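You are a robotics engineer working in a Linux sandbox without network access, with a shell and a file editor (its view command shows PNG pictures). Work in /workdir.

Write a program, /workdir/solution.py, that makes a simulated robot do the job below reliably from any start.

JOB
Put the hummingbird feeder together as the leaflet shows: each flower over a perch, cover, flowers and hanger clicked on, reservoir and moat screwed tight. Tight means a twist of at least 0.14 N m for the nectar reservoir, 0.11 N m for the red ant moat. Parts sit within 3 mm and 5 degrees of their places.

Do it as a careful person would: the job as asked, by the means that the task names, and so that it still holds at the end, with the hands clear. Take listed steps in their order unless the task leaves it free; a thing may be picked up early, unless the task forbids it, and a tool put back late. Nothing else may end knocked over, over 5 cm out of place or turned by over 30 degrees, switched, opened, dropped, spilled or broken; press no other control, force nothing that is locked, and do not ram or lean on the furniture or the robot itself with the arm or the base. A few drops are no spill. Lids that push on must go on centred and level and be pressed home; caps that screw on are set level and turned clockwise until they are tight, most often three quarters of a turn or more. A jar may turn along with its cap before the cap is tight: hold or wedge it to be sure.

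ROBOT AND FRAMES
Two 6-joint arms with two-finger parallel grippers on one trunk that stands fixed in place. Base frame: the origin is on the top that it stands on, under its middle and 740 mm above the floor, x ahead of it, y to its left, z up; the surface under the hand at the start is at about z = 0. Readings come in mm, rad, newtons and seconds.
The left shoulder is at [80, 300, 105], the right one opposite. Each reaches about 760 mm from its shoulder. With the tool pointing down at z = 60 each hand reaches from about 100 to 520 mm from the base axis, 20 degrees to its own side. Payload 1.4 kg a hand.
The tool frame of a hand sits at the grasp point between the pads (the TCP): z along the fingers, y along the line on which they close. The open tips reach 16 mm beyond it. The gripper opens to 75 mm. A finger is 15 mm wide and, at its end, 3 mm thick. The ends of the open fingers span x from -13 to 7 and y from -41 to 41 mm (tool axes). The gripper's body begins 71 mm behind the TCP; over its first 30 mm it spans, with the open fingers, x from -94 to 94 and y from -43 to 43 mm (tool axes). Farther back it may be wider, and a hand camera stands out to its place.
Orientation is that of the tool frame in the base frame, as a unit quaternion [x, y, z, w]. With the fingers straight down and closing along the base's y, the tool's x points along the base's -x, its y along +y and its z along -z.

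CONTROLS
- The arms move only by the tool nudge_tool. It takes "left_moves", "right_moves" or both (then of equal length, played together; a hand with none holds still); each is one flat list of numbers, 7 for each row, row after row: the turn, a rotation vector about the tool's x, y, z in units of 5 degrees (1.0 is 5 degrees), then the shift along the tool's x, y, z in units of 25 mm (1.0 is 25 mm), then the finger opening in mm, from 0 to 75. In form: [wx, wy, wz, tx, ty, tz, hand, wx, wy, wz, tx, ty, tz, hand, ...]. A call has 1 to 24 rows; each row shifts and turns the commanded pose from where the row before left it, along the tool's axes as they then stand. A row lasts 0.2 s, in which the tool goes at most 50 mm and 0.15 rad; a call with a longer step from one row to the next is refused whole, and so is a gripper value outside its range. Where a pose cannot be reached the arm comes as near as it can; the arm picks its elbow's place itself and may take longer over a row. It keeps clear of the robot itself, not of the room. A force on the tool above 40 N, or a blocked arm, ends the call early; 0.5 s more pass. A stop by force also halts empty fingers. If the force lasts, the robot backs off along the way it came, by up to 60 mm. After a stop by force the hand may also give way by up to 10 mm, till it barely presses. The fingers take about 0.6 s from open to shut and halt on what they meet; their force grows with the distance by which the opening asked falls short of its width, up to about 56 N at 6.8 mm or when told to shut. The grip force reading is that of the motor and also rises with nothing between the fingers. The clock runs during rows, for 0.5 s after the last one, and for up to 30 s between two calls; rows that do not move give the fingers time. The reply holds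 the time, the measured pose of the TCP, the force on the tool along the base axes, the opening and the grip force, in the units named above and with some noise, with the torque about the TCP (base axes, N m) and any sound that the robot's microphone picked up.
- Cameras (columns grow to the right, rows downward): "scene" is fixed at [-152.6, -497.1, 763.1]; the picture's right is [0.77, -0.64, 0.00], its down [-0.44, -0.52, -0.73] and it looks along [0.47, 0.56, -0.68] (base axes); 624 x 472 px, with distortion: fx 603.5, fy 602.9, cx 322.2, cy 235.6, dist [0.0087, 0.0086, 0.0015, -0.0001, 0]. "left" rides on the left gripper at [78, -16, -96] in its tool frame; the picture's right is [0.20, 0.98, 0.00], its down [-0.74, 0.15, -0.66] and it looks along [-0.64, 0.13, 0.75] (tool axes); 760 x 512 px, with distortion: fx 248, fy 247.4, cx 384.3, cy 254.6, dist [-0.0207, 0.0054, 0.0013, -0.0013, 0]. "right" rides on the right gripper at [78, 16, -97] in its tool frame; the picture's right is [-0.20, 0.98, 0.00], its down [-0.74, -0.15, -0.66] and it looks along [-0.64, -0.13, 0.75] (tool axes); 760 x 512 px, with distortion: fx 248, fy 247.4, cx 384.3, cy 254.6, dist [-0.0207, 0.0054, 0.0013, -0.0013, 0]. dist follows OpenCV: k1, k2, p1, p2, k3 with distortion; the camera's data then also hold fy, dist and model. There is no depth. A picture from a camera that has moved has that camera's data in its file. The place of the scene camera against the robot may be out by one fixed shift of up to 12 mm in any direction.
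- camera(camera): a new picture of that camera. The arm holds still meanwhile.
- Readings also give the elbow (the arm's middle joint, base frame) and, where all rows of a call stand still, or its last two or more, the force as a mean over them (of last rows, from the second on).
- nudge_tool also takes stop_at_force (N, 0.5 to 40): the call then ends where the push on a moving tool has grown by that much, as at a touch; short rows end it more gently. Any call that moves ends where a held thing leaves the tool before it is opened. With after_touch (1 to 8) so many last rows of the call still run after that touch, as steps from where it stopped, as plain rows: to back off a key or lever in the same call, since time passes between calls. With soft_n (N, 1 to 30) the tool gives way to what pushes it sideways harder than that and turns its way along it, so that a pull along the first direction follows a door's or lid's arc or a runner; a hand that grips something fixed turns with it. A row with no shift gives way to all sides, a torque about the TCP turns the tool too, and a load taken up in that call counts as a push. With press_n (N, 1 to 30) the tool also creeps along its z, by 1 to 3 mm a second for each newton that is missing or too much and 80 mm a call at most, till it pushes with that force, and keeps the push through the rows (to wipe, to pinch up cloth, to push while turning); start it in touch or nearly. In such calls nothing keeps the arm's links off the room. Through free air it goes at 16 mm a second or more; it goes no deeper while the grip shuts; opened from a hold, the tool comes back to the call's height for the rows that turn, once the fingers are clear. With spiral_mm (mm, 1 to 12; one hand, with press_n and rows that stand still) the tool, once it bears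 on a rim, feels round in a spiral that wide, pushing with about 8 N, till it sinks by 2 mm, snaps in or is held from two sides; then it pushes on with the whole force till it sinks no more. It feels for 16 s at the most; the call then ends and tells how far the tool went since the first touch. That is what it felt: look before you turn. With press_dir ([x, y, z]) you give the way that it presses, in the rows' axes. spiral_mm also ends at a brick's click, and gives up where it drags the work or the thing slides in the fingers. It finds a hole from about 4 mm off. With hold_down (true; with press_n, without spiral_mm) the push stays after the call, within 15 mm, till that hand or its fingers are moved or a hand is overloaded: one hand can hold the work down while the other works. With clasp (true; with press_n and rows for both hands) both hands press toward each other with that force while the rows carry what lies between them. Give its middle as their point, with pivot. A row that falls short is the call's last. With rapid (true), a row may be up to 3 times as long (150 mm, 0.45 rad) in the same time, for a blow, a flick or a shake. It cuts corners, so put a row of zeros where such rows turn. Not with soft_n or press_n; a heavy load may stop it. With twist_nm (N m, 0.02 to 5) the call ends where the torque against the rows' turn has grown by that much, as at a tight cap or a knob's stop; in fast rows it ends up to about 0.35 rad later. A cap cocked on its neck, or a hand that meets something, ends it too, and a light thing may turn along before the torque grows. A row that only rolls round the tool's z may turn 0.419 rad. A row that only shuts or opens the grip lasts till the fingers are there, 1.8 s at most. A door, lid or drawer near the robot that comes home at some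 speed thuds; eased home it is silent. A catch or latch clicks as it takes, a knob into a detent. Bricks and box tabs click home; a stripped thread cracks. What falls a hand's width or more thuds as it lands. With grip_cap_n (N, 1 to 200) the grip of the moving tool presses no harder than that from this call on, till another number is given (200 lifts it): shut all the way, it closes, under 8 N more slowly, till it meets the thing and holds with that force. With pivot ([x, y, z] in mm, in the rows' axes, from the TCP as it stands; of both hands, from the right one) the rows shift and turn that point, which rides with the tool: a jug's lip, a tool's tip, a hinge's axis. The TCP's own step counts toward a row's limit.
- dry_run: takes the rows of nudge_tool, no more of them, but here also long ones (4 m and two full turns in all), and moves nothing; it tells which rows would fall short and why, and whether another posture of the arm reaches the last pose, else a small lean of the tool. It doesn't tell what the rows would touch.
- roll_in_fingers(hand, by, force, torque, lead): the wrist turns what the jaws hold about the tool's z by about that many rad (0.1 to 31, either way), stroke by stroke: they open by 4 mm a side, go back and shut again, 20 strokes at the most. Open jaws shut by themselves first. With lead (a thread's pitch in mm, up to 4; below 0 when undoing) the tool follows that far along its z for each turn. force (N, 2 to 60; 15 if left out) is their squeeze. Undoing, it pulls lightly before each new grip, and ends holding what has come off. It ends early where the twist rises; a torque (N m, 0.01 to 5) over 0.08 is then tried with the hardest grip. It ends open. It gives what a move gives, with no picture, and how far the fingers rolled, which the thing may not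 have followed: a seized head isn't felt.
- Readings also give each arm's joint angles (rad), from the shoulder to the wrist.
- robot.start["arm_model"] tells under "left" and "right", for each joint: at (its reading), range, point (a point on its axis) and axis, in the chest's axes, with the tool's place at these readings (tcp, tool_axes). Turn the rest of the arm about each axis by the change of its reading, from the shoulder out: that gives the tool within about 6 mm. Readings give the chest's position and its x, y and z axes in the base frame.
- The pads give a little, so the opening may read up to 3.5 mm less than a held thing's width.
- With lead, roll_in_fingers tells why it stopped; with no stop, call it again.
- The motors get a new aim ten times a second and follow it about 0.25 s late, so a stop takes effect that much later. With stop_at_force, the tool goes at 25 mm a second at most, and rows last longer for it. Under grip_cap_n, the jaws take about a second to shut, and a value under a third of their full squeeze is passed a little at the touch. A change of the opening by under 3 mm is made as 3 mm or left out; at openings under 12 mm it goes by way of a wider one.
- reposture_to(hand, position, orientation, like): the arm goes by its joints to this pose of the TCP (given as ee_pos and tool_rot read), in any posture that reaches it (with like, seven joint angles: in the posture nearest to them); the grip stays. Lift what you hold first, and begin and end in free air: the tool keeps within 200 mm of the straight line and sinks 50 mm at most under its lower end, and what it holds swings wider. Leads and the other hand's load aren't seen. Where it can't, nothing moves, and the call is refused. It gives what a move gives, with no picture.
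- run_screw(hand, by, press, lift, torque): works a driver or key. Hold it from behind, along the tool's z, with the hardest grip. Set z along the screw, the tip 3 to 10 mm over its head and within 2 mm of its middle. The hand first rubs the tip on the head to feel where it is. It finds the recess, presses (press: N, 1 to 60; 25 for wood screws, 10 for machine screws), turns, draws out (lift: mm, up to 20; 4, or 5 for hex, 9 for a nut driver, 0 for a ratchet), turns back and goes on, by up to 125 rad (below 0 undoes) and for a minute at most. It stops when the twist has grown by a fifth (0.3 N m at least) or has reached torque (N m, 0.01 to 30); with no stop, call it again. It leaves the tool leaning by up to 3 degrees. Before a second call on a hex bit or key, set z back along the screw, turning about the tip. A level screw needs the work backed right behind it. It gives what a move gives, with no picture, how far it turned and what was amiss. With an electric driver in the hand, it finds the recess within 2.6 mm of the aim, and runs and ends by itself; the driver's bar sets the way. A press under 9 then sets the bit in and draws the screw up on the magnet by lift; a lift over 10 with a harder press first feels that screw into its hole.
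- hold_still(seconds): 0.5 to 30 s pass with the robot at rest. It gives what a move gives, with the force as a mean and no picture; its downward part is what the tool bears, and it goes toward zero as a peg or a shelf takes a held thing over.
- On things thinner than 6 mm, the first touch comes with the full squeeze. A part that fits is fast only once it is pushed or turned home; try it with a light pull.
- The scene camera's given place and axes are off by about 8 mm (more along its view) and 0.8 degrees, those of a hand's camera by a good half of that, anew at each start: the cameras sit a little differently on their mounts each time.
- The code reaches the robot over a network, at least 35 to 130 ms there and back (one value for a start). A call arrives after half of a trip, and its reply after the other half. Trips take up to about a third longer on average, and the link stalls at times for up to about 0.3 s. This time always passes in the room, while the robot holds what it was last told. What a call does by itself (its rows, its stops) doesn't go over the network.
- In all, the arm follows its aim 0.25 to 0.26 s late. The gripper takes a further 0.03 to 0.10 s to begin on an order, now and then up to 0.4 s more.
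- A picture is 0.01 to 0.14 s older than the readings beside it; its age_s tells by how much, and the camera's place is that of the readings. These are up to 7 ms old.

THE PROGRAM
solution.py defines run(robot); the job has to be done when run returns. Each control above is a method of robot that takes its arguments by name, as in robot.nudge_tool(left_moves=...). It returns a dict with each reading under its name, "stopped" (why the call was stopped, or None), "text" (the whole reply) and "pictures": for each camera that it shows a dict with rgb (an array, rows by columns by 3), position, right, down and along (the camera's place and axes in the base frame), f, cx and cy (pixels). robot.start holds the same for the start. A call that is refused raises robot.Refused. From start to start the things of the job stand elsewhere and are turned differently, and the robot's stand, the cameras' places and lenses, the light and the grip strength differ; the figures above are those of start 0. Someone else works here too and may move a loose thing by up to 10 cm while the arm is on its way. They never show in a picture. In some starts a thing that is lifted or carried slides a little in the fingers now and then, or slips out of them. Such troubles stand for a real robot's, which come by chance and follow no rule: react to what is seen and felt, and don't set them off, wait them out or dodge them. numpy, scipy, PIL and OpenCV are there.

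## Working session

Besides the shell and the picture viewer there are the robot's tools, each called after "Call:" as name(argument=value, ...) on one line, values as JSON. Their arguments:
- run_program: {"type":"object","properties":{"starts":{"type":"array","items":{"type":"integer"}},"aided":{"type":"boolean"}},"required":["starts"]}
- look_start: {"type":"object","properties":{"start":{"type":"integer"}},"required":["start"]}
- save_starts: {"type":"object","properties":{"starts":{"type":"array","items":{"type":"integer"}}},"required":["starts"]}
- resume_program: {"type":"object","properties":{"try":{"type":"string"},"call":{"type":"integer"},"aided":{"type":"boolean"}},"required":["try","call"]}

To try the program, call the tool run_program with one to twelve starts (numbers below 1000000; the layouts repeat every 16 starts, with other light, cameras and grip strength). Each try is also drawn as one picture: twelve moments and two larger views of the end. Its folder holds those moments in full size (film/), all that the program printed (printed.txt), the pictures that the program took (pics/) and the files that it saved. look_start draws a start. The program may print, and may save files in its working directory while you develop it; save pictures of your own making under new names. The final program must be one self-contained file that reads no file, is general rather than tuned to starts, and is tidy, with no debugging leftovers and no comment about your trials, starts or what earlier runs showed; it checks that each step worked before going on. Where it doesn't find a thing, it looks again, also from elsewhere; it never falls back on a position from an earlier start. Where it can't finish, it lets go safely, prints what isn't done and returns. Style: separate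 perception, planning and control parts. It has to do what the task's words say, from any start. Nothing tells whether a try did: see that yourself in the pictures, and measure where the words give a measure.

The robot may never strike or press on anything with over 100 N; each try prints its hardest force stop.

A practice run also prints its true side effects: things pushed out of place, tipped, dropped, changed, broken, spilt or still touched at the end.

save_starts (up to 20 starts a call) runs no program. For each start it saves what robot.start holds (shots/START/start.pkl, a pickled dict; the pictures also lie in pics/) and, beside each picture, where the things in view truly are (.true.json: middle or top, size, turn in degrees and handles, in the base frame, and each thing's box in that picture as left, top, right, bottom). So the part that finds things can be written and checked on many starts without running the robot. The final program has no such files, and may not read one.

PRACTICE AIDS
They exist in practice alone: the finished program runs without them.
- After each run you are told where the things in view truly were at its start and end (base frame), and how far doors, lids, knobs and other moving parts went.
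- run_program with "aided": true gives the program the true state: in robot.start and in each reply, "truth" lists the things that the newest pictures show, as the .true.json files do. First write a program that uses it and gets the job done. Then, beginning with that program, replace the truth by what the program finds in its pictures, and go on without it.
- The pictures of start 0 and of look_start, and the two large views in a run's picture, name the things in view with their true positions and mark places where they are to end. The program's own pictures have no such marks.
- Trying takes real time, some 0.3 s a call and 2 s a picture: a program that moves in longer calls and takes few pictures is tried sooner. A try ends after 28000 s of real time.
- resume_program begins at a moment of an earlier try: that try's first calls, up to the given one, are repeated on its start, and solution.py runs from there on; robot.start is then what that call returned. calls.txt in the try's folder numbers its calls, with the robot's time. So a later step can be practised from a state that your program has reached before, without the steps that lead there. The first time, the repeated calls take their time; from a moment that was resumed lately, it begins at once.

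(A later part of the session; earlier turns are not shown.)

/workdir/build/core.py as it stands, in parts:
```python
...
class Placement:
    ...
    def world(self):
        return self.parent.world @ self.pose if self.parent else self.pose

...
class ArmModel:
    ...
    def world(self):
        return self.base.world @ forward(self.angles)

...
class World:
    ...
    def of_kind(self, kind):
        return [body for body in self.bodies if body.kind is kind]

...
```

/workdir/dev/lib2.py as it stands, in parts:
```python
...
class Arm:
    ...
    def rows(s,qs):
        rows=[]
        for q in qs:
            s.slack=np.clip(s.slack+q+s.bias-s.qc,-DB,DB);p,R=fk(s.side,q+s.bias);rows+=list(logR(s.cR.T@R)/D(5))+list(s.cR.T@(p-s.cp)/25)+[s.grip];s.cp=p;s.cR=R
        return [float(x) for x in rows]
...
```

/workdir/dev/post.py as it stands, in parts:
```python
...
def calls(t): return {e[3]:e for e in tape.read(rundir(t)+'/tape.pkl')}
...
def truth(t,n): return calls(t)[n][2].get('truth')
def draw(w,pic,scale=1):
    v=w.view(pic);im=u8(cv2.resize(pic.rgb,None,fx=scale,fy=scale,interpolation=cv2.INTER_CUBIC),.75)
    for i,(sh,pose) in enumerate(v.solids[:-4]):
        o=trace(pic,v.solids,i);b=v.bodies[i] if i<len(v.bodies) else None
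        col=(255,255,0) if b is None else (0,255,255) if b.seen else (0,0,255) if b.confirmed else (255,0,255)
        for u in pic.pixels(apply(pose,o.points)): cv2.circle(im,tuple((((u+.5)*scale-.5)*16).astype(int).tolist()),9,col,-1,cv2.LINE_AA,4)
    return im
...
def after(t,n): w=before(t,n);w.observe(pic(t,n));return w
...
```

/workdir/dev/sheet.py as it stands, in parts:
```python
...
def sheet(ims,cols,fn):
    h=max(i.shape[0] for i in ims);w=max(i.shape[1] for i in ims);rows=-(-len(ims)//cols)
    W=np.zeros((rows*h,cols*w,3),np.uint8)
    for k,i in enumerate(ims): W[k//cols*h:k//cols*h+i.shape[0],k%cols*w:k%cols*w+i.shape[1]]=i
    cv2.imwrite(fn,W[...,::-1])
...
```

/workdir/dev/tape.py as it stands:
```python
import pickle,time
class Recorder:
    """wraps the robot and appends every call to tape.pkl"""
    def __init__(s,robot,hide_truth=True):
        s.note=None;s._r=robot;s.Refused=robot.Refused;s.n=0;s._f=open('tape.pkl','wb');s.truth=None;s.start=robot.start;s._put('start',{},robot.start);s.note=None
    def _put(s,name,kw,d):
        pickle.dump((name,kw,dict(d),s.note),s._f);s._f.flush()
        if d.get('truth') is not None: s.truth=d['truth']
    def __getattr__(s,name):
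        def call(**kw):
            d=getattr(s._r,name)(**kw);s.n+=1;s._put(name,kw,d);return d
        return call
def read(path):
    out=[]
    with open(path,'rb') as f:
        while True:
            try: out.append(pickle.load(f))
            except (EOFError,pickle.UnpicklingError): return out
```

```bash
cd /workdir && sed -n 140,407p src/65_grasps.py
```

```text
        q, spare = self.room.reach(np.stack([tools[usable], grip.lifted(tools[usable], lift)]))
        reached = spare.min(0) > 0
        usable[usable], q, spare = reached, q[:, reached], spare.min(0)[reached]
        tilts = np.arccos(-tools[usable][:, Z, Z].clip(-1, 1))
        costs = 0.8 * ramp(-spare, -0.3, 0) ** 2 + 0.6 * tilts ** 2 + 2 * tools[usable][:, Z, Y] ** 2
        costs += 0.5 * ramp(-q[0, :, ELBOW], -1, -0.6)
        if collisions and len(costs):
            low, high = (self.room.clearance(angles, opening) for angles in q)
            gaps, robot = np.minimum(low.things, high.things), np.minimum(low.robot, high.robot)
            blocked = np.where(self.loose, self.BLOCKED, np.inf)
            costs += np.where(gaps > 2, 1.2 * ramp(-gaps, -14, -2) ** 2, blocked).sum(1)
            costs += np.where(robot > 2, ramp(-robot, -25, -2) ** 2, np.inf) + high.overhang / 20
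        result[usable] = costs
        return result

    def blockers(self, tool, grip, lift):
        q = self.room.reach(np.stack([tool, grip.lifted(tool, lift)]))[0]
        gaps = self.room.clearance(q, grip.opening).things.min(0)
        return [thing for thing, gap in zip(self.room.things, gaps) if gap <= 2]


def is_clear(world, side, body, tool, opening):
    """Whether the hand can be at a tool pose without touching anything but the part."""
    room = Room(world, side, without=[body, *world.carried_by(body)], other_parked=True)
    q, spare = room.reach(tool[None])
    return spare[0] > -room.JOINT_MARGIN and room.clearance(q, opening).things.min(initial=ROOMY) > 0.3


def crowding(world, body, pose, margin):
    """The things on the table that would be too near to a part at that pose."""
    points = apply(pose, body.kind.shape.samples(5))
    return [thing for thing in world.bodies if thing is not body and not thing.parent and thing is not world.feeder
            and thing.kind.shape.gaps(apply(inverse(thing.world), points), 0, margin).min() < margin]


def free_table(world, body, keep_clear):
    """A function that tells how far places on the table are from all that a part has to keep clear of."""
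    cell, origin = 5, np.array([-100, -700])
    places = lattice(np.arange(170), np.arange(281)) * cell + origin
    free = world.floor.beyond(places) < 15
    bases = [(arm.base.world[:3, 3], 105) for arm in world.arms.values()]
    for centre, radius in [(np.zeros(3), 125), *bases, *keep_clear]:
        free &= norm(places - centre[:2]) > radius - 15
    free = np.pad(free.reshape(170, 281)[1:-1, 1:-1], 1)

    def cells(points):
        return tuple(np.moveaxis(np.round((points[..., :2] - origin) / cell).astype(int).clip(0, [169, 280]), -1, 0))
    for thing in world.bodies:
        if thing is not body and not isinstance(thing.parent, ArmModel):
            free[cells(apply(thing.world, thing.kind.shape.samples(4)))] = False
    distances = cell * cv2.distanceTransform(np.uint8(free), cv2.DIST_L2, 5)
    return lambda points: distances[cells(points)]


def free_poses(world, body, keep_clear, count):
    """Poses in which a part can be laid down, at up to so many spots that lie well apart."""
    kind, spots = body.kind, lattice(np.arange(90, 540, 20), np.arange(-560, 561, 20))
    rests = np.array([spin(yaw) @ rest for rest in kind.rests
                      for yaw in np.arange(0, max(kind.period_at(rest), 1e-3), 30 * DEG)])
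    outlines = apply(rests, kind.shape.samples(kind.shape.radius // 4))[..., :2]
    gaps = free_table(world, body, keep_clear)(spots[:, None, None] + outlines).min(2).clip(max=ROOMY)
    reaches = np.array([norm(spots - arm.base.world[:2, 3]) for arm in world.arms.values()])
    values = (np.where(gaps > 16, gaps / ROOMY, 0).mean(1) - ramp(reaches.min(0), 330, 520)
              - ramp(-reaches.min(0), -200, -120) - 0.5 * ramp(reaches.max(0), 450, 600))
    values[gaps.max(1) <= 16], poses = -np.inf, []
    while len(poses) < count and np.isfinite(values.max()):
        best = values.argmax()
        poses.append(shift(spots[best]) @ rests[gaps[best] > 16])
        values[norm(spots - spots[best]) < 55] = -np.inf
    return np.concatenate(poses + [rests[:0]])


@dataclass
class Goals:
    """Where a part is to go."""
    poses: np.ndarray
    costs: np.ndarray = 0.0
    lift: float = 35               # the height from which it is lowered there
    steepness: float = np.pi       # the most that the tool may lean there
    keep_clear: tuple = ()         # circles (centre, radius) in which it is not put down on the way


@dataclass
class Move:
    """A tool pose at which to take a part or to let it go."""
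    side: str
    tool: np.ndarray
    grip: Grip
    lift: float = 35
    cost: float = 0
    blockers: tuple = ()
    goal: int = None

    @property
    def hover(self):
        return self.grip.lifted(self.tool, self.lift)


class Router:
    """Finds the hands, grasps and stopovers on the table by which a part gets to one of its goals."""
    STOPOVER = 1.6

    def __init__(self, world, body, goals, fixed=()):
        self.world, self.body, self.goals, self.grips = world, body, goals, GRIPS[body.kind]
        if not body.parent and not within_reach(body.middle, 520):
            self.grips += tuple(grip for grip in FAR_GRIPS if grip.kind is body.kind)
        self.benches = {side: Bench(world, side, body, fixed) for side in SIDES}
        self.crowds = [crowding(world, body, pose, 8) for pose in goals.poses]
        self.goal_costs = goals.costs + np.array([
            sum(Bench.BLOCKED if is_loose(thing) and thing not in fixed else np.inf for thing in crowd)
            for crowd in self.crowds])
        self.checked = set()

    def grasp_costs(self, poses, lift, steepness=np.pi, collisions=True):
        """Costs by pose, hand, bearing and attitude, the attitudes of all grips in a row."""
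        def costs(side, grip):
            tools, penalties = poses[:, None, None] @ grip.grasps, grip.penalties(side)
            allowed = (penalties < np.inf) & (tools[..., Z, Z] <= -np.cos(steepness))
            return self.benches[side].costs(tools, grip, lift, allowed, collisions) + penalties
        return np.stack([np.concatenate([costs(side, grip) for grip in self.grips], -1) for side in SIDES], 1)

    def pooled(self, costs):
        """Gives each grasp the least cost of those that hold the part in a way that looks the same."""
        step = max(1, round(self.body.kind.period / BEARINGS[1]))
        turns = costs.reshape(*costs.shape[:-2], len(BEARINGS) // step, step, costs.shape[-1])
        return np.repeat(turns.min(-3, keepdims=True), turns.shape[-3], -3).reshape(costs.shape)

    @cached_property
    def finishing(self):
        """Costs by goal, hand, bearing and attitude of setting the part in its place."""
        costs = self.grasp_costs(self.goals.poses, self.goals.lift, self.goals.steepness)
        return self.pooled(costs) + self.goal_costs[:, None, None, None]

    @cached_property
    def stopovers(self):
        return free_poses(self.world, self.body, self.goals.keep_clear, 14)

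    @cached_property
    def handling(self):
        """Costs of the grasps at the stopovers. Collisions are looked into only where it matters."""
        return self.pooled(self.grasp_costs(self.stopovers, Move.lift, collisions=False))

    def onward(self):
        """For each stopover, the cost of getting on from there."""
        holding = self.finishing.min(0)
        for _ in range(3):
            lying = (self.handling + holding).min((1, 2, 3)) + self.STOPOVER
            holding = np.minimum(holding, (self.handling + lying[:, None, None, None]).min(0))
        return lying

    def best_stopover(self, arrival, limit):
        """The stopover with the least cost of arriving (a function) and getting on, if that is under a limit."""
        while limit > self.STOPOVER + 0.6 and len(self.stopovers):
            totals = arrival() + self.onward()
            best = totals.argmin()
            if totals[best] >= limit:
                break
            if best in self.checked:
                return best, totals[best]
            self.checked.add(best)
            self.handling[best] = self.pooled(self.grasp_costs(self.stopovers[best][None], Move.lift))[0]
        return None, limit

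    def pick(self, shunned=()):
        """The move with which to take the part where it lies, or None. Shunned moves didn't work."""
        pose, sides, usual = self.body.world, list(SIDES), self.grips[0]
        grips = [grip for grip in self.grips for _ in grip.grasps[0]]
        tools = pose @ np.concatenate([grip.grasps for grip in self.grips], 1)
        tips = apply(pose, usual.height * UP)[Z] + usual.point[Z] - 16
        lift = np.clip(apply(pose, self.body.kind.shape.vertices)[:, Z].max() + 18 - tips, 32, 60)
        taking = self.grasp_costs(pose[None], lift)[0]
        for move in shunned:
            differences = (tools - move.tool)[..., :3, :]
            similar = (norm(norm(differences[..., :3])) < 0.6) & (norm(differences[..., 3]) < 30)
            taking[sides.index(move.side)] += 1.5 * similar
        direct = taking + self.finishing
        stopover, cost = self.best_stopover(lambda: (taking + self.handling).min((1, 2, 3)), direct.min())
        if not np.isfinite(cost):
            return None
        totals = direct if stopover is None else (taking + self.handling[stopover])[None]
        _, hand, bearing, attitude = np.unravel_index(totals.argmin(), totals.shape)
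        side, tool, grip = sides[hand], tools[bearing, attitude], grips[attitude]
        blockers = self.benches[side].blockers(tool, grip, lift)
        if stopover is None:
            blockers += self.finish(side, inverse(pose) @ tool, grip).blockers
        return Move(side, tool, grip, lift, cost, blockers)

    def holding(self, poses, side, grasp, grip):
        """Tool poses that hold the part at each of the poses, in all the turns that look the same."""
        return off_table(side, equivalents(poses, self.body.kind.period) @ grasp, grip.opening)

    def finish(self, side, grasp, grip):
        """The best way to set the part on a goal with the grasp that it has."""
        bench, tools, lift = self.benches[side], self.holding(self.goals.poses, side, grasp, grip), self.goals.lift
        costs = bench.costs(tools, grip, lift, tools[..., Z, Z] <= -np.cos(self.goals.steepness + 4 * DEG))
        costs += self.goal_costs[:, None]
        best = np.unravel_index(costs.argmin(), costs.shape)
        blockers = bench.blockers(tools[best], grip, lift) + self.crowds[best[0]] if costs[best] < np.inf else []
        return Move(side, tools[best], grip, lift, costs[best], blockers, best[0])

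    def place(self):
        """Where to bring the part that is in a hand: to a goal, or else to a stopover. None if nowhere."""
        side, grasp, grip = self.body.parent.side, inverse(self.body.pose), self.body.grip
        direct = self.finish(side, grasp, grip)
        if not direct.blockers and direct.cost < self.STOPOVER + 2:
            return direct
        tools = self.holding(self.stopovers, side, grasp, grip)
        costs = self.benches[side].costs(tools, grip, Move.lift)
        costs[costs > Bench.BLOCKED] = np.inf
        limit = np.inf if direct.blockers else direct.cost
        stopover, cost = self.best_stopover(lambda: costs.min(1), limit)
        if stopover is None and limit < np.inf:
            return direct
        if not np.isfinite(costs).any():
            return None
        stopover = costs.min(1).argmin() if stopover is None else stopover
        return Move(side, tools[stopover, costs[stopover].argmin()], grip, cost=cost)


def top_grasp_costs(world, kind, poses, body=None):
    """Tool poses for screwing or pressing a part at poses on the feeder, and their costs, for each hand."""
    grip, result = TOP_GRIPS[kind], {}
    for side in SIDES:
        tools = poses[..., None, None, :, :] @ grip.grasps
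        bench = Bench(world, side, body or world.of_kind(kind)[0], fixed=world.bodies)
        allowed = (grip.penalties(side) == 0) & (tools[..., Z, Z] < -np.cos(43 * DEG))
        result[side] = tools, bench.costs(tools, grip, 6, allowed)
    return result


def press_costs(world, kind, poses):
    """For each pose, the cost of the best grasp for pressing a part home there."""
    return np.min([costs.min((-2, -1)) for _, costs in top_grasp_costs(world, kind, poses).values()], 0)


def plan_press(world, body):
    """The hand and the tool pose with which to press a part home, or None."""
    options = [(costs.min(), side, tools[np.unravel_index(costs.argmin(), costs.shape)])
               for side, (tools, costs) in top_grasp_costs(world, body.kind, body.world, body).items()]
    cost, side, tool = min(options, key=lambda option: option[0])
    return Move(side, tool, TOP_GRIPS[body.kind]) if np.isfinite(cost) else None


def plan_stroke(world, body):
    """The hand and the tool pose from which a part can be turned farthest clockwise (or None), and how far."""
    best, most = (None, 0), -np.inf
    for side, (tools, costs) in top_grasp_costs(world, body.kind, body.world, body).items():
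        for first, pitch in np.argwhere(costs < 3):
            run = costs[(first - np.arange(10)) % len(BEARINGS), pitch]
            count = int(np.cumprod(run < 3).sum())
            value = count - 1 - 3 * run[:count].mean()
            if count > 2 and value > most:
                best, most = (Move(side, tools[first, pitch], TOP_GRIPS[body.kind]), (count - 1) * BEARINGS[1]), value
    return best


def choose_site(world, basin):
    """A pose for the basin where both arms work well and few things have to be put aside."""
    places = lattice(np.arange(225, 380, 5), np.arange(-130, 131, 5), [12])
    costs = ((places[:, X] - 285) / 45) ** 2 + (places[:, Y] / 65) ** 2
    for body in world.bodies:
        if body.root is not basin:
            gaps = body.kind.shape.gaps(apply(inverse(body.world), places), 0, 200)
            if body.kind in PARTS:
                costs += 0.7 * ramp(-gaps, -110, -100) + 0.4 * ramp(-gaps, -145, -110)
            else:
                costs += (ramp(-gaps, -FEEDER_RADIUS - (60 if body.kind is LEAFLET else 35), -FEEDER_RADIUS) * 4) ** 2
    return shift(places[costs.argmin(), :2]) @ spin(QUARTER / 2)
```

```bash
cd /workdir && cat dev/pp; sed -n 1,200p dev/post.py 2>/dev/null | head -120; ls dev
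```

```text
#!/bin/bash
# runs stdin with post.py loaded
export OMP_NUM_THREADS=1; cd /workdir/dev; { echo "import sys;sys.path.insert(0,'/workdir/dev')"; echo "from post import *"; cat; } > /tmp/pp_$$.py; python3 /tmp/pp_$$.py; rm /tmp/pp_$$.py
"""offline: replays a recorded try from a checkpoint with the current code's perception"""
import sys;sys.path[:0]=['/workdir/dev']
import harness as H
from harness import *
import tape
from sheet import sheet
def u8(rgb,g=1): return (255*(np.clip(rgb,0,255)/255)**g).astype(np.uint8)
def rundir(t): return glob.glob(f'/workdir/runs/{t}*')[0] if '_' not in t or not os.path.isdir(f'/workdir/runs/{t}') else f'/workdir/runs/{t}'
@lru_cache(maxsize=2)
def calls(t): return {e[3]:e for e in tape.read(rundir(t)+'/tape.pkl')}
class Stop(BaseException): pass
class Player:
    class Refused(Exception): pass
    def __init__(s,t,n,end): s.c=calls(t);s.n=n;s.end=end;s.start=s.c[min(s.c)][2] if n==min(s.c) else dict(s.c[n][2],pictures={})
    def shut(s,kw): return [(k,kw[k][-1]==0) for k in kw if k.endswith('moves')]
    def __getattr__(s,name):
        def call(**kw):
            if s.n>=s.end or s.n+1 not in s.c: raise Stop
            if name=='camera':
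                while s.c[s.n+1][0]!='camera':
                    s.n+=1;s.last=s.c[s.n][2]
                    for side,m in s.job.world.arms.items(): m.move_to(read_joints(side,s.last));m.width=s.last[side+'_grip_width']
                    if s.n>=s.end or s.n+1 not in s.c: raise Stop
                if s.c[s.n+1][1]!=kw: print('DIVERGED at',s.n);raise Stop
            elif s.c[s.n+1][0]!=name or (s.shut(kw)!=s.shut(s.c[s.n+1][1]) and 0):
                G['proxy'].n=s.n-1;return dict(s.last,heard=None)
            if name!='camera':
                k=s.n+1
                while k in s.c and s.c[k][0]==name and s.shut(kw)!=s.shut(s.c[k][1]): k+=1
                if k not in s.c or s.c[k][0]!=name: G['proxy'].n=s.n-1;return dict(s.last,heard=None)
                s.n=k-1
            s.n+=1;G['proxy'].n=s.n-1;e=s.c[s.n]
            if name!='camera': s.last=e[2]
            return e[2]
        return call
_ins=[]
def play(t,end,hook=None,verbose=False,first=None):
    """runs the job on the tape from the last checkpoint before `first or end` up to call `end`"""
    cks={int(os.path.basename(f).split('_')[0]):f for f in glob.glob(rundir(t)+'/ck/*.pkl')}
    n=max(k for k in cks if k<=(end-1 if first is None else first))
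    G['log']=sys.stdout if verbose else open(os.devnull,'w');G['hook']=hook
    if not _ins: instrument();_ins.append(1)
    pl=Player(t,n,end);px=G['proxy']=Proxy(pl,n,record=False);pl.last=calls(t)[max(k for k in calls(t) if k<=n and calls(t)[k][0]!='camera')][2]
    job=pl.job=load_job(cks[n],px) if n else Job(px);job.rig.reply=pl.last
    core.print=lambda *a:log('PRINT '+' '.join(map(str,a)))
    try: job.run()
    except Stop: pass
    return job
def pic(t,n): e=calls(t)[n];c=e[1]['camera'];return Picture(c,e[2]['pictures'][c])
def truth(t,n): return calls(t)[n][2].get('truth')
def draw(w,pic,scale=1):
    v=w.view(pic);im=u8(cv2.resize(pic.rgb,None,fx=scale,fy=scale,interpolation=cv2.INTER_CUBIC),.75)
    for i,(sh,pose) in enumerate(v.solids[:-4]):
        o=trace(pic,v.solids,i);b=v.bodies[i] if i<len(v.bodies) else None
        col=(255,255,0) if b is None else (0,255,255) if b.seen else (0,0,255) if b.confirmed else (255,0,255)
        for u in pic.pixels(apply(pose,o.points)): cv2.circle(im,tuple((((u+.5)*scale-.5)*16).astype(int).tolist()),9,col,-1,cv2.LINE_AA,4)
    return im
def closeup(w,pic,b,n=480,reach=2,marks=True,pad=.6):
    v=w.view(pic);solids,kinds,i=v.solids,v.kinds,v.bodies.index(b)
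    sh,P=solids[i];u=pic.pixels(apply(P,sh.vertices)).clip(0,pic.size);c=(u.min(0)+u.max(0))/2;h=(u.max(0)-u.min(0)).max()*pad+3;k=n/2/h
    im=u8(cv2.warpAffine(pic.rgb,np.array([[k,0,n/2-k*c[0]],[0,k,n/2-k*c[1]]]),(n,n),flags=cv2.INTER_CUBIC))
    o,con=visible_outline(v,solids,i,kinds)
    if len(o)>2 and marks:
        X_=apply(P,o.points);off,st=find_edges(pic,pic.pixels(X_),o.normals,con,reach);on=edge_equations(pic,P,o,con,reach)[2]
        for u,nn,f,s_,ok,out in zip(pic.pixels(X_),o.normals,off,st,on,con.any(1)):
            a=tuple((((u-c)*k+n/2)*16).astype(int).tolist());e=tuple((((u+nn*f-c)*k+n/2)*16).astype(int).tolist())
            col=((0,255,0) if out else (0,200,255)) if ok else (255,0,0) if s_>2 else (0,0,255)
            cv2.circle(im,a,16,col,-1,cv2.LINE_AA,4);cv2.line(im,a,e,col,1,cv2.LINE_AA,4)
    return np.ascontiguousarray(im[::-1,::-1]) if pic.camera!='scene' else im
def before(t,n): return load_job(f'{rundir(t)}/ws/{n}.pkl',None)
def after(t,n): w=before(t,n);w.observe(pic(t,n));return w
def focus(w,kind,cam): return max(w.of_kind(kind),key=lambda b:(isinstance(b.parent,ArmModel),b.unsettled,b.seen,-norm(b.middle-w.cameras[cam].world[:3,3])))
def shots(t,ns,kind,n=400,raw=False,pad=.6,state=after):
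    ims=[]
    for k in ns:
        w=state(t,k);p=pic(t,k);b=focus(w,kind,p.camera)
        for m in ([False,True] if raw else [True]):
            im=closeup(w,p,b,n,marks=m,pad=pad);cv2.putText(im,str(k),(4,16),0,.5,(255,255,0));ims.append(im)
    return ims
__pycache__
ba.py
base0.py
build.py
calib.py
data.py
ed.py
eng.py
errm.py
exp_jitter.py
exp_spiral.py
fitfing.py
grasps16.py
harness.py
kin0.py
lg.sh
lib1.py
lib2.py
limit.json
mock.py
post.py
pp
prof.py
reach.py
replay.py
resume.json
shapes.py
sheet.py
show.py
sight.py
solution_harness.py
tape.py
twist.py
versions
yaw.py
```

```bash
cd /workdir && dev/pp <<'E'
t='056_start59'
for n in (0,353,360,362,370):
    tr=truth(t,n) if n else calls(t)[0][2].get('truth')
    if tr:
        for x in tr:
            if 'flower' in str(x.get('name')): print(n,{k:x[k] for k in x if k in('name','middle','top','size','turn')})
for n in (353,360,362,370):
    w=after(t,n);print(n,[(np.round(b.world[:3,3]),b.seen,b.confirmed) for b in w.of_kind(FLOWER) if not b.parent])
ims=[]
for n in (353,360,362,370):
    w=after(t,n);ims.append(draw(w,pic(t,n))[::-1,::-1].copy())
sheet(ims,2,'/workdir/pics/a.png')
E
```

```text
0 {'name': 'yellow flower port', 'size': [28.0, 28.0, 22.0]}
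0 {'name': 'yellow flower port', 'size': [28.0, 28.0, 22.0]}
0 {'name': 'yellow flower port', 'size': [28.0, 28.0, 22.0]}
0 {'name': 'yellow flower port', 'size': [28.0, 28.0, 22.0]}
353 {'name': 'yellow flower port', 'size': [28.0, 28.0, 22.0]}
353 {'name': 'yellow flower port', 'size': [28.0, 28.0, 22.0]}
353 {'name': 'yellow flower port', 'size': [28.0, 28.0, 22.0]}
353 {'name': 'yellow flower port', 'size': [28.0, 28.0, 22.0]}
360 {'name': 'yellow flower port', 'size': [28.0, 28.0, 22.0]}
360 {'name': 'yellow flower port', 'size': [28.0, 28.0, 22.0]}
360 {'name': 'yellow flower port', 'size': [28.0, 28.0, 22.0]}
360 {'name': 'yellow flower port', 'size': [28.0, 28.0, 22.0]}
362 {'name': 'yellow flower port', 'size': [28.0, 28.0, 22.0]}
362 {'name': 'yellow flower port', 'size': [28.0, 28.0, 22.0]}
362 {'name': 'yellow flower port', 'size': [28.0, 28.0, 22.0]}
362 {'name': 'yellow flower port', 'size': [28.0, 28.0, 22.0]}
370 {'name': 'yellow flower port', 'size': [28.0, 28.0, 22.0]}
370 {'name': 'yellow flower port', 'size': [28.0, 28.0, 22.0]}
370 {'name': 'yellow flower port', 'size': [28.0, 28.0, 22.0]}
370 {'name': 'yellow flower port', 'size': [28.0, 28.0, 22.0]}
353 [(array([ 749., -217.,   -0.]), np.True_, np.True_), (array([  66., -539.,   -0.]), False, False), (array([ 546., -539.,   -0.]), False, False)]
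360 [(array([ 767., -211.,   -0.]), True, True), (array([  67., -539.,   -0.]), False, False), (array([ 546., -539.,    0.]), False, False)]
362 [(array([ 769., -210.,   -0.]), np.True_, True), (array([  66., -538.,   -0.]), False, False), (array([ 546., -539.,    0.]), False, False)]
370 [(array([  66., -538.,   -0.]), False, False), (array([ 546., -539.,    0.]), False, False)]
```

View /workdir/pics/a.png

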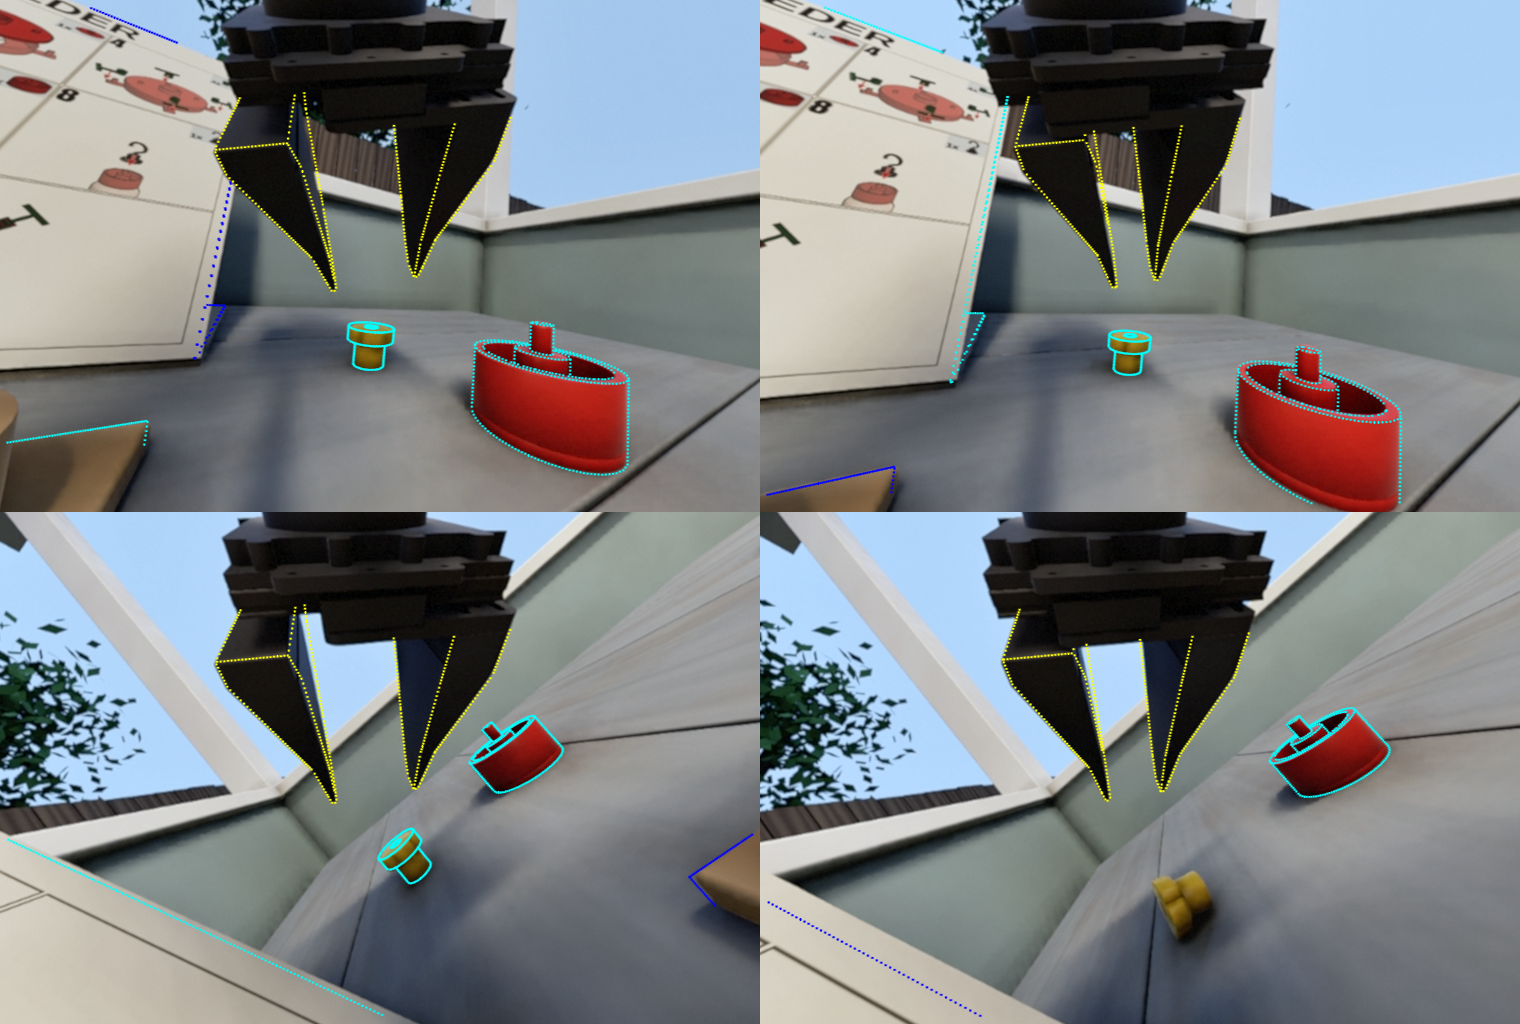

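```bash
cd /workdir && dev/pp <<'E'
t='056_start59'
print(truth(t,353)[0])
for n in (0,350,353,360,362,370):
    tr=truth(t,n) if n else calls(t)[0][2].get('truth')
    for x in tr:
        if 'flower' in str(x.get('name')):
            m=[v for k,v in x.items() if k not in('name','size') and isinstance(v,list) and len(v)==3]
            if m[0][0]>600: print(n,x)
E
cat src/20_shapes.py | sed -n 40,106p
```

```text
{'name': 'feeder basin', 'centre': [310.0, 14.0, 13.0], 'size': [144.0, 144.0, 26.0], 'yaw': -89.0, 'tilt': 0, 'foot_top_z': [0.0, 26.0]}
0 {'name': 'yellow flower port', 'centre': [760.0, -203.0, 11.0], 'size': [28.0, 28.0, 22.0], 'yaw': -137.0, 'tilt': 0, 'foot_top_z': [0.0, 22.0]}
350 {'name': 'yellow flower port', 'centre': [760.0, -203.0, 11.0], 'size': [28.0, 28.0, 22.0], 'yaw': -137.0, 'tilt': 0, 'foot_top_z': [0.0, 22.0]}
353 {'name': 'yellow flower port', 'centre': [760.0, -203.0, 11.0], 'size': [28.0, 28.0, 22.0], 'yaw': -137.0, 'tilt': 0, 'foot_top_z': [0.0, 22.0]}
360 {'name': 'yellow flower port', 'centre': [778.0, -195.0, 11.0], 'size': [28.0, 28.0, 22.0], 'yaw': -117.0, 'tilt': 0, 'foot_top_z': [0.0, 22.0]}
362 {'name': 'yellow flower port', 'centre': [778.0, -195.0, 11.0], 'size': [28.0, 28.0, 22.0], 'yaw': -117.0, 'tilt': 0, 'foot_top_z': [0.0, 22.0]}
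370 {'name': 'yellow flower port', 'centre': [783.0, -177.0, 12.0], 'size': [28.0, 28.0, 22.0], 'yaw': -147.0, 'tilt': 73, 'foot_top_z': [-7.0, 31.0]}
                 + fourfold(box((65, 92.5), (-8.7, 8.7), (0, 3.5)),
                            box((PEG_RADIUS - 3.4, PEG_RADIUS + 3.4), (-3.4, 3.4), (3.5, 20.2))))


def baffle_shape():
    return Shape([lathe([(38.2, 0), (38.2, 1.7), (11, 1.7), (11, 17.3), (5.3, 17.3), (5.3, 1)], 40)])


def cover_shape():
    spigot = lathe([(3.7, 10.6), (3.7, 20.4), (3, 21.6), (1.7, 21.6), (1.7, 21.7)], 12)
    return Shape([lathe([(70.7, 0), (71.4, 10.6), (18.9, 10.6), (18.9, 28.7), (14.2, 28.7), (14.2, 1)], 64)]
                 + fourfold(placed(shift([SPIGOT_RADIUS]), spigot)))


def perch_shape():
    wall = circle(24)
    hole = 3.7 * wall / abs(wall).max(1)[:, None]
    bar = lathe([(1.4, -21.4), (2.45, -20.3), (2.8, -18.8), (2.8, 18.8), (2.45, 20.3), (1.4, 21.4)], 12)
    return Shape([loft([level(7.95 * wall, 0), level(7.95 * wall, 19), level(hole, 19), level(hole, 1)]),
                  placed(raised(spin(QUARTER, Y), 3.6), lathe([(3, 6), (3, 31.7)], 12)),
                  placed(shift([31.7, 0, 3.1]) @ spin(QUARTER, X), bar)], grain=1)


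def flower_shape():
    return Shape([lathe([(8.9, 0), (8.9, 14.3), (13.45, 14.3), (13.65, 21.8), (3.8, 21.8), (3.8, 21.9)], 24)], grain=1)


def reservoir_shape():
    return Shape([lathe([(13.85, 0), (13.85, 17), (18, 17.5), (18.2, 21.5), (28.85, 45.9), (28.85, 121.2),
                         (24.5, 127.7), (18.8, 132.9), (18.8, 134.5), (3.5, 134.7), (3.5, 147.9)], 32)])


def moat_shape():
    return Shape([lathe([(24.5, 0), (24.6, 26.1), (21.4, 26.1), (21.4, 4.4), (9.2, 4.4), (9.2, 28), (3.85, 28),
                         (3.85, 39.1)], 32)])


def hanger_shape():
    arc = np.linspace(-0.72, 3.57, 18)
    hook = np.vstack([[0, 19], [0, 25.7], [0.8, 28.5], np.c_[13.9 * np.cos(arc), 45.9 + 13.9 * np.sin(arc)]])
    return Shape([lathe([(14.6, 0), (14.6, 2.9), (8.55, 2.9), (8.55, 18.2), (6.75, 19.9)], 24), wire(hook, 2.25)],
                 grain=1)


def leaflet_shape():
    return Shape([placed(spin(LEAFLET_LEAN, Y), box((0, 3), (-210, 210), (1.5, LEAFLET_LENGTH))),
                  box((4, 193), (-210, 210), (0, 2))], grain=6)


LEAFLET_LEAN, LEAFLET_LENGTH = 30 * DEG, 306
RED, PINK, YELLOW, GREEN, WHITE, BLACK, TAN, CREAM = range(8)

BASIN = Kind("basin", 1, basin_shape(), (RED,), QUARTER, (0,))
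BAFFLE = Kind("baffle", 1, baffle_shape(), (WHITE,), 0, (0,))
COVER = Kind("cover", 1, cover_shape(), (RED,), QUARTER, (0,))
PERCH = Kind("perch", 4, perch_shape(), (GREEN,), 2 * np.pi, (0,))
FLOWER = Kind("flower", 4, flower_shape(), (YELLOW,), 0, (0,))
RESERVOIR = Kind("reservoir", 1, reservoir_shape(), (RED, PINK, RED), 0, (90,), bands=(18.5, 132.5))
MOAT = Kind("moat", 1, moat_shape(), (RED,), 0, (0,))
HANGER = Kind("hanger", 1, hanger_shape(), (BLACK,), 2 * np.pi, (101, -101))
BLOCK = Kind("drying block", 1, Shape([box((-40, 40), (-40, 40), (0, 6.9)),
                                       lathe([(30, 6.9), (30, 26), (14.8, 26), (14.8, 6.9)], 32)]),
             (TAN,), QUARTER, (0,))
LEAFLET = Kind("leaflet", 1, leaflet_shape(), (CREAM,), 2 * np.pi, (0,))

PARTS = (BASIN, BAFFLE, COVER, PERCH, FLOWER, RESERVOIR, MOAT, HANGER)
SMALL_THINGS = PARTS + (BLOCK,)
```

```bash
cd /workdir && cat src/30_kinematics.py; sed -n 1,110p src/60_room.py; dev/pp <<'E'
t='056_start59'
np.set_printoptions(precision=2,suppress=True,linewidth=200)
for n in list(range(352,359))+list(range(361,369)):
    e=calls(t)[n]
    if e[0]=='camera': continue
    r=e[2];rows=np.array(e[1]['right_moves']).reshape(-1,7)
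    print(n,np.degrees(r['right_joint angles']),r['right_ee_pos'],{k:v for k,v in e[1].items() if 'moves' not in k},(rows[:,:6].sum(0)*[5,5,5,25,25,25]))
print(calls(t)[357][2]['text'])
E
```

```text
# ======================================================================================
# Models: the arms
# ======================================================================================

SIDES = {"left": 1, "right": -1}
JOINT_AXES = (Z, Y, Y, Y, X, Z)
ELBOW = 2
JOINT_PLACES = np.array([[0, 0, 105], [20, 0, 0], [0, 0, 264], [-60, 0, 245], [0, 0, 74], [0, 0, 0]], float)
TOOL_PLACE = np.array([44, 0, 166.3])
JOINT_LOW = np.array([-2.58, -1.535, 0.035, -1.535, -1.535, -2.059])
STRAIGHTEST = 35 * DEG  # with the elbow any straighter, the arm no longer follows its aim well
JOINT_HIGH = np.array([2.58, 2.059, 3.054, 1.535, 1.535, 2.059])
LINK_WEIGHTS = 9.81 * np.array([0, 1.47, 0.98, 0.47, 0.4, 0.6])
LINK_CENTRES = np.array([[0, 0, 0], [0, 0, 132], [-30, 0, 122], [0, 0, 37], [0, 0, 15], [0, 0, 70]], float)


def nominal_base(side):
    return shift([60, 300 * SIDES[side], 0])


def link_frames(q):
    """Frames of the six links and of the tool, relative to the arm's base: (..., 7, 4, 4)."""
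    frames, frame = [], np.eye(4)
    for joint, axis in enumerate(JOINT_AXES):
        frame = frame @ shift(JOINT_PLACES[joint]) @ spin(q[..., joint], axis)
        frames.append(frame)
    return np.stack(frames + [frame @ shift(TOOL_PLACE)], -3)


def forward(q):
    return link_frames(q)[..., 6, :, :]


def backward(tool):
    """Joint angles for tool pose(s) relative to the arm's base; NaN where out of reach."""
    x, y, z = np.moveaxis(apply(tool, -TOOL_PLACE) - JOINT_PLACES[0], -1, 0)
    pan = np.arctan2(y, x)
    hand = spin(-pan) @ tool
    tilt = (np.arctan2(hand[..., 0, 2], hand[..., 2, 2]) + 1) % (2 * np.pi) - 1
    out = np.hypot(x, y) - JOINT_PLACES[1, X] - JOINT_PLACES[4, Z] * np.sin(tilt)
    z = z - JOINT_PLACES[4, Z] * np.cos(tilt)
    upper, fore = norm(JOINT_PLACES[2:4])
    cosine = (out ** 2 + z ** 2 - upper ** 2 - fore ** 2) / (2 * upper * fore)
    bend = np.arccos(np.where(abs(cosine) < 0.985, cosine, np.nan))
    shoulder = np.arctan2(out, z) - np.arctan2(fore * np.sin(bend), upper + fore * cosine)
    elbow = bend + np.arctan2(-JOINT_PLACES[3, X], JOINT_PLACES[3, Z])
    return np.stack([pan, shoulder, elbow, tilt - shoulder - elbow, -np.arcsin(np.clip(hand[..., 1, 2], -1, 1)),
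                     np.arctan2(hand[..., 1, 0], hand[..., 1, 1])], -1)


def joint_twists(frames):
    """Twist of each joint (6 x 6, one column a joint) in the frame that the frames are given in."""
    axes = frames[np.arange(6), :3, JOINT_AXES]
    return np.c_[axes, np.cross(frames[:6, :3, 3], axes)].T


def joint_torques(frames, point, force):
    """Torques that a force at a point puts on the joints."""
    return joint_twists(frames).T @ np.r_[np.cross(point, force), force] / 1000


def gravity_torques(q):
    frames = link_frames(q)
    centres = np.einsum("lij,lj->li", frames[:6, :3, :3], LINK_CENTRES) + frames[:6, :3, 3]
    wrenches = np.c_[np.cross(UP, centres), np.tile(-UP, (6, 1))] * LINK_WEIGHTS[:, None]
    return np.triu(joint_twists(frames).T @ wrenches.T).sum(1) / 1000


def read_joints(side, reply):
    """Motor angles from a reply, sharpened with the finer reading of the tool's position."""
    angles, sign = reply[side + "_joint angles"], -SIDES[side]
    q = np.array([sign * angles[0], angles[1], angles[3], angles[4], sign * (angles[5] - np.pi / 2), sign * angles[6]])
    frames = nominal_base(side) @ link_frames(q)
    tip, twists = frames[6, :3, 3], joint_twists(frames)
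    lever = twists[3:] + np.cross(twists[:3].T, tip).T
    return q + lever.T @ np.linalg.solve(lever @ lever.T + 1e5 * np.eye(3), reply[side + "_ee_pos"] - tip)


CAMERA_PLACE = np.array([78.2, -16.4, -96.4])
# Cross-sections of a finger from its root to its tip: z and x of its front and of its back,
# then how far its inner front, outer front and outer back edges lie outside the pad.
FINGER_TIP = [(-12.1, 7, -13.7, -26.9, 0, 7.2, 6.7), (7.2, 7, 6.5, -12.8, 0, 3.8, 3.2), (15, 7, 16, -3.3, 0, 2.3, 2.3)]
FINGER_ROOTS = {
    -1: [(-62.3, -40, -63.2, -94, 4, 23.7, 24), (-61.9, 7, -58.2, -75, 4.8, 24.4, 24),
         (-54.2, 7, -54.3, -45, 2.6, 24.5, 22)],
    1: [(-73, 7, -70, -75, 4, 25, 24), (-65, 7, -58, -75, 4, 22.8, 24), (-48.3, 7, -53.3, -55.8, 2.6, 22.6, 22)]}


def mirror(sign):
    """The right hand is the left one mirrored along the tool's y."""
    return np.diag([1.0, sign, 1, 1])


@lru_cache(maxsize=64)
def hand_shapes(side, width):
    """The fingers and the gripper's body in the tool frame."""
    pad = width / 2
    fingers = [placed(mirror(sign * SIDES[side]), loft([
        [(xb, pad, zb), (xf, pad + inner, zf), (xf, pad + outer, zf), (xb, pad + back, zb)]
        for zf, xf, zb, xb, inner, outer, back in root + FINGER_TIP])) for sign, root in FINGER_ROOTS.items()]
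    body = [box((-94, -5), (-46, 46), (-100, -71)), box((-25, 9), (pad - 34, pad + 27), (-85, -65))]
    return Shape(fingers), Shape([placed(mirror(SIDES[side]), piece) for piece in body])


def beads(start, end, count, radius):
    """A row of spheres, each as x, y, z and radius."""
    return np.c_[np.linspace(start, end, count), np.full(count, radius)]


LINK_SPHERES = {
    0: np.vstack([beads((0, 0, -70), (0, 0, -35), 2, 42), beads((20, -12, 0), (20, 12, 0), 2, 42)]),
    1: np.vstack([beads((0, 0, 45), (0, 0, 220), 6, 36), beads((0, -14, 264), (0, 14, 264), 2, 44)]),
    2: np.vstack([beads((-30, 0, 20), (-60, 0, 55), 2, 46), beads((-60, 0, 95), (-60, 0, 215), 5, 35),
                  beads((-60, -12, 245), (-60, 12, 245), 2, 38)]),
    3: np.vstack([beads((-10, 0, 38), (0, 0, 74), 2, 38), beads((-58, 0, 74), (-30, 0, 74), 2, 39)]),
    5: beads((0, 0, 25), (0, 0, 55), 2, 35)}
POLE_SPHERES = np.vstack([beads((0, 0, 18), (0, 0, 18), 1, 50), beads((0, 0, 60), (0, 0, 60), 1, 36),
                          beads((-13, 0, 95), (-165, 0, 547), 14, 26), beads((-160, 0, 590), (-115, 0, 650), 2, 60)])
BASE_SPHERES = len(LINK_SPHERES[0])
UPPER_SPHERES = BASE_SPHERES + len(LINK_SPHERES[1])
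FINGER_SPHERES = 66
PLATE = Shape([box((-36, 36), (-100, 100), (0, 4))])


@lru_cache(maxsize=256)
def hand_spheres(side, width):
    """Spheres that cover the hand in the tool frame: the fingers first, from their tips back."""
    finger = np.vstack([beads((-1, 1.3, 13.5), (4.5, 1.3, 13.5), 3, 2.4), beads((-8, 1.8, 7), (4.2, 1.8, 7), 4, 2.8),
                        beads((-14, 2.4, 0), (3.6, 2.4, 0), 5, 3.4), beads((-19, 3.2, -7.5), (3, 3.2, -7.5), 5, 4.2),
                        beads((-24, 4.6, -16), (2, 4.6, -16), 4, 5.8), beads((-30, 7.2, -27), (0, 7.2, -27), 4, 8),
                        beads((-38, 10.5, -40), (-2, 10.5, -40), 3, 11), beads((-82, 13, -59), (-4, 13, -57), 5, 14)])
    finger[:, Y] += width / 2
    body = np.vstack([np.c_[lattice(np.linspace(-76, -12, 3), np.linspace(-28, 28, 3), [-86]), np.full(9, 21)],
                      beads((12, -8, -104), (58, -14, -104), 4, 9), beads((81, -16, -101), (81, -16, -101), 1, 16.5)])
    fingers = np.stack([finger, finger * [1, -1, 1, 1]], 1).reshape(-1, 4)
    return np.vstack([fingers, body * [1, SIDES[side], 1, 1]])


def link_spheres(frames):
    """Centres (..., n, 3) and radii of the spheres that cover the links."""
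    centres = [apply(frames[..., link, :, :], spheres[:, :3]) for link, spheres in LINK_SPHERES.items()]
    return np.concatenate(centres, -2), np.concatenate([spheres[:, 3] for spheres in LINK_SPHERES.values()])
# ======================================================================================
# Planning: clearance, paths and viewpoints
# ======================================================================================

ROOMY = 40.0  # a gap this wide is as good as any
JOINT_REACH = np.array([400, 400, 330, 240, 190, 100])  # how far the hand moves for a radian of each joint
PARKED = backward(shift([205, 0, 185]) @ tool_down(0, 15 * DEG))


def other_side(side):
    return "right" if side == "left" else "left"


class Cluster:
    """Spheres that stand still, as an obstacle."""

    def __init__(self, spheres):
        self.centres, self.radii = spheres[:, :3], spheres[:, 3]
        self.low, self.high = (self.centres - spheres[:, 3:]).min(0), (self.centres + spheres[:, 3:]).max(0)

    def gaps(self, points, radii, limit):
        radii = np.broadcast_to(radii, points.shape[:-1])
        result = np.full(radii.shape, float(limit))
        near = norm(points - np.clip(points, self.low, self.high)) < radii + limit
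        result[near] = (cdist(points[near], self.centres) - self.radii).min(1) - radii[near]
        return result


@dataclass
class Clearance:
    """Gaps between an arm and its surroundings, one row for each posture."""
    things: np.ndarray
    robot: np.ndarray
    table: np.ndarray
    overhang: np.ndarray  # how far the arm stands out of the space that is known to have no walls

    @property
    def least(self):
        return np.c_[self.things, self.robot, self.table].min(1)


class Room:
    """What one arm can reach and what it has to keep clear of."""
    ROBOT_MARGIN, JOINT_MARGIN = 12, 1.5 * DEG

    def __init__(self, world, side, without=(), other_parked=False):
        self.side, self.arm, self.floor = side, world.arms[side], world.floor
        self.base, carried = self.arm.base.world, world.carried_by(self.arm)
        self.things = [body for body in world.bodies if body not in carried and body not in without]
        self.load = np.zeros((0, 4))
        for body in carried:
            if body not in without:
                points = body.kind.shape.samples(max(4, body.kind.shape.radius // 7))
                self.load = np.r_[self.load, np.c_[apply(inverse(self.arm.world) @ body.world, points),
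                                                   np.ones(len(points))]]
        other = world.arms[other_side(side)]
        self.clusters = [Cluster(POLE_SPHERES), Cluster(other.spheres(PARKED if other_parked else None, fingers=True))]
        errors = self.arm.errors(self.arm.angles)
        self.low, self.high = JOINT_LOW + errors.clip(min=0), JOINT_HIGH + errors.clip(max=0)
        self.low[ELBOW] = STRAIGHTEST + errors[ELBOW]

    def reach(self, tools):
        """Joint angles for tool poses, and by how much they stay within their ranges (below 0: not at all)."""
        q = backward(inverse(self.base) @ tools)
        return q, np.nan_to_num(np.minimum(q - self.low, self.high - q).min(-1) - self.JOINT_MARGIN, nan=-1)

    def clearance(self, q, opening):
        frames = self.base @ link_frames(q)
        links, link_radii = link_spheres(frames)
        hand = np.r_[hand_spheres(self.side, round(opening)), self.load]
        centres = np.concatenate([links[:, BASE_SPHERES:], apply(frames[:, 6], hand[:, :3])], 1)
        radii = np.r_[link_radii[BASE_SPHERES:], hand[:, 3]]
        bottoms = centres[..., Z] - radii
        things = np.full((len(q), len(self.things)), ROOMY)
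        for column, body in enumerate(self.things):
            shape, middle = body.kind.shape, body.middle
            rows, spheres = np.nonzero(abs(centres[..., X] - middle[X]) < radii + shape.radius + ROOMY)
            near = norm(centres[rows, spheres] - middle) < radii[spheres] + shape.radius + ROOMY
            rows, spheres = rows[near], spheres[near]
            gaps = shape.gaps(apply(inverse(body.world), centres[rows, spheres]), radii[spheres], ROOMY)
            np.minimum.at(things[:, column], rows, gaps)
        robot = [cluster.gaps(centres, radii, ROOMY + self.ROBOT_MARGIN).min(1) for cluster in self.clusters]
        outer = np.unique(np.r_[np.arange(0, len(hand), 7), np.flatnonzero(hand[:, 3] > 8)]) - len(hand)
        robot.append((norm(centres[:, outer, None] - links[:, None, :UPPER_SPHERES]) - radii[outer, None]
                      - link_radii[:UPPER_SPHERES]).min((1, 2)))
        robot = (np.min(robot, 0) - self.ROBOT_MARGIN).clip(max=ROOMY)
        bulky = radii > 8
        overhang = (self.floor.beyond(centres[:, bulky]) + radii[bulky]).max(1).clip(0)
        return Clearance(things, robot, bottoms.min(1), overhang)


def densified(start, end, step):
    return np.linspace(start, end, int(norm((end - start) * JOINT_REACH) / step) + 2)


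def waypoints(room, start, goal, random):
    """Postures that a path may pass: above and behind both ends, and at random between them."""
    ends = room.base @ forward(np.array([start, goal]))
    escapes = [shift(distance * direction / norm(direction)) @ tool for tool in ends for distance in (30, 65, 110)
               for direction in (UP, 0.2 * UP - tool[:3, Z], 1.2 * UP - tool[:3, Z])]
    count = 70
    blends = start + random.uniform(-0.1, 1.1, (count, 1)) * (goal - start)
    lifted = shift(random.normal(0, 35, (count, 3)) + random.uniform(30, 170, (count, 1)) * UP) @ forward(blends)
    drawn_in = (spin(blends[:, 0]) @ shift(random.uniform([160, 0, 110], [360, 0, 320], (count, 3)))
                @ tool_down(0, random.uniform(0, 1, count)))
    q = backward(np.concatenate([inverse(room.base) @ escapes, lifted, drawn_in]))
    q[-count:, 4:] = blends[:, 4:] * random.uniform(0, 1, (count, 2))
    return np.clip(q[np.isfinite(q).all(1)], room.low + room.JOINT_MARGIN, room.high - room.JOINT_MARGIN)


352 [  7.62  56.49   0.    49.1   16.1   84.8  -17.02] [728.8, -209.0, 80.3] {} [  29.15  -14.45   52.93   61.76 -235.53   68.99]
354 [  7.79  64.8    0.    40.39  15.81  84.63 -17.02] [749.0, -202.7, 51.3] {'soft_n': 30} [-0.43 -0.06 -0.15 16.68  6.21 32.75]
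355 [  7.68  64.8    0.    41.2   16.39  84.63 -17.02] [745.1, -204.7, 43.1] {'soft_n': 30} [-0.1   0.89  0.19  4.24 -0.98 -1.85]
356 [  7.91  64.97   0.    39.99  17.7   84.63 -17.02] [744.4, -202.4, 46.2] {'soft_n': 30} [ 0.1  -0.88 -0.2  -7.9   0.31 -1.73]
357 [  7.79  64.52   0.    39.99  16.9   84.51 -16.9 ] [747.3, -202.5, 54.8] {'grip_cap_n': 40} [0. 0. 0. 0. 0. 0.]
358 [  7.79  64.52   0.    39.88  17.02  84.51 -17.02] [747.3, -202.1, 54.6] {} [0. 0. 0. 0. 0. 0.]
361 [ 10.6   53.8    0.    60.68   0.4  107.37  49.27] [740.7, -191.7, 85.8] {} [ 18.23 -11.84  64.7    2.41  -5.53  10.23]
363 [ 10.49  54.77   0.    59.7   -0.8  107.37  48.7 ] [745.8, -191.3, 85.4] {'soft_n': 30} [-0.86 -0.75 -0.34 -1.23  3.4   4.98]
364 [  9.8   62.91   0.    51.62  -0.52 107.03  48.13] [764.9, -195.6, 52.4] {'soft_n': 30} [  1.24   0.94  -0.6   19.74 -20.96  30.69]
365 [ 10.03  63.08   0.    51.8    0.11 107.09  48.13] [762.8, -193.8, 47.1] {'soft_n': 30} [ 0.15  0.4  -0.21  3.18 -0.29 -2.03]
366 [  9.8   63.03   0.    51.22   0.17 107.09  48.13] [764.5, -196.2, 51.6] {'soft_n': 30} [-0.26 -0.54  0.27 -6.09  1.94 -0.05]
367 [  9.8   62.68   0.    51.51  -1.32 106.51  48.13] [767.3, -194.2, 58.9] {'grip_cap_n': 40} [0. 0. 0. 0. 0. 0.]
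368 [  9.8   62.68   0.    51.39   0.   106.51  47.9 ] [764.4, -194.6, 54.3] {} [0. 0. 0. 0. 0. 0.]
clock: 774.8
left_ee_pos: [265.2, 305.6, 184.7]
left_tool_rot: [0.009, 0.991, 0.009, 0.135]
left_wrist_force: [-0.2, -0.2, -0.4]
left_mean force: [-0.07, -0.12, 0.02]
left_wrist_torque: [0.01, -0.06, 0.02]
left_grip_width: 42.1
left_grasp_force: 0.1
left_joint angles: [-0.01, -0.302, 0.0, 1.827, 1.346, 1.583, -0.031]
left_elbow: [2.0, 299.0, 357.0]
right_ee_pos: [747.3, -202.5, 54.8]
right_tool_rot: [-0.21, 0.846, 0.003, 0.491]
right_wrist_force: [-6.2, -0.8, -0.1]
right_mean force: [-1.31, -0.19, -0.17]
right_wrist_torque: [-0.02, -0.05, -0.03]
right_grip_width: 0.7
right_grasp_force: 0.1
right_joint angles: [0.136, 1.126, 0.0, 0.698, 0.295, 1.475, -0.295]
right_elbow: [316.1, -264.8, 219.1]
right joints allow a turn about the tool's z of: [2.269, -1.745]
chest position: [-0.1, 0.0, 104.9]
chest axes: [[1.0, 0.0, 0.0], [0.0, 1.0, 0.0], [0.0, 0.0, 1.0]]
```

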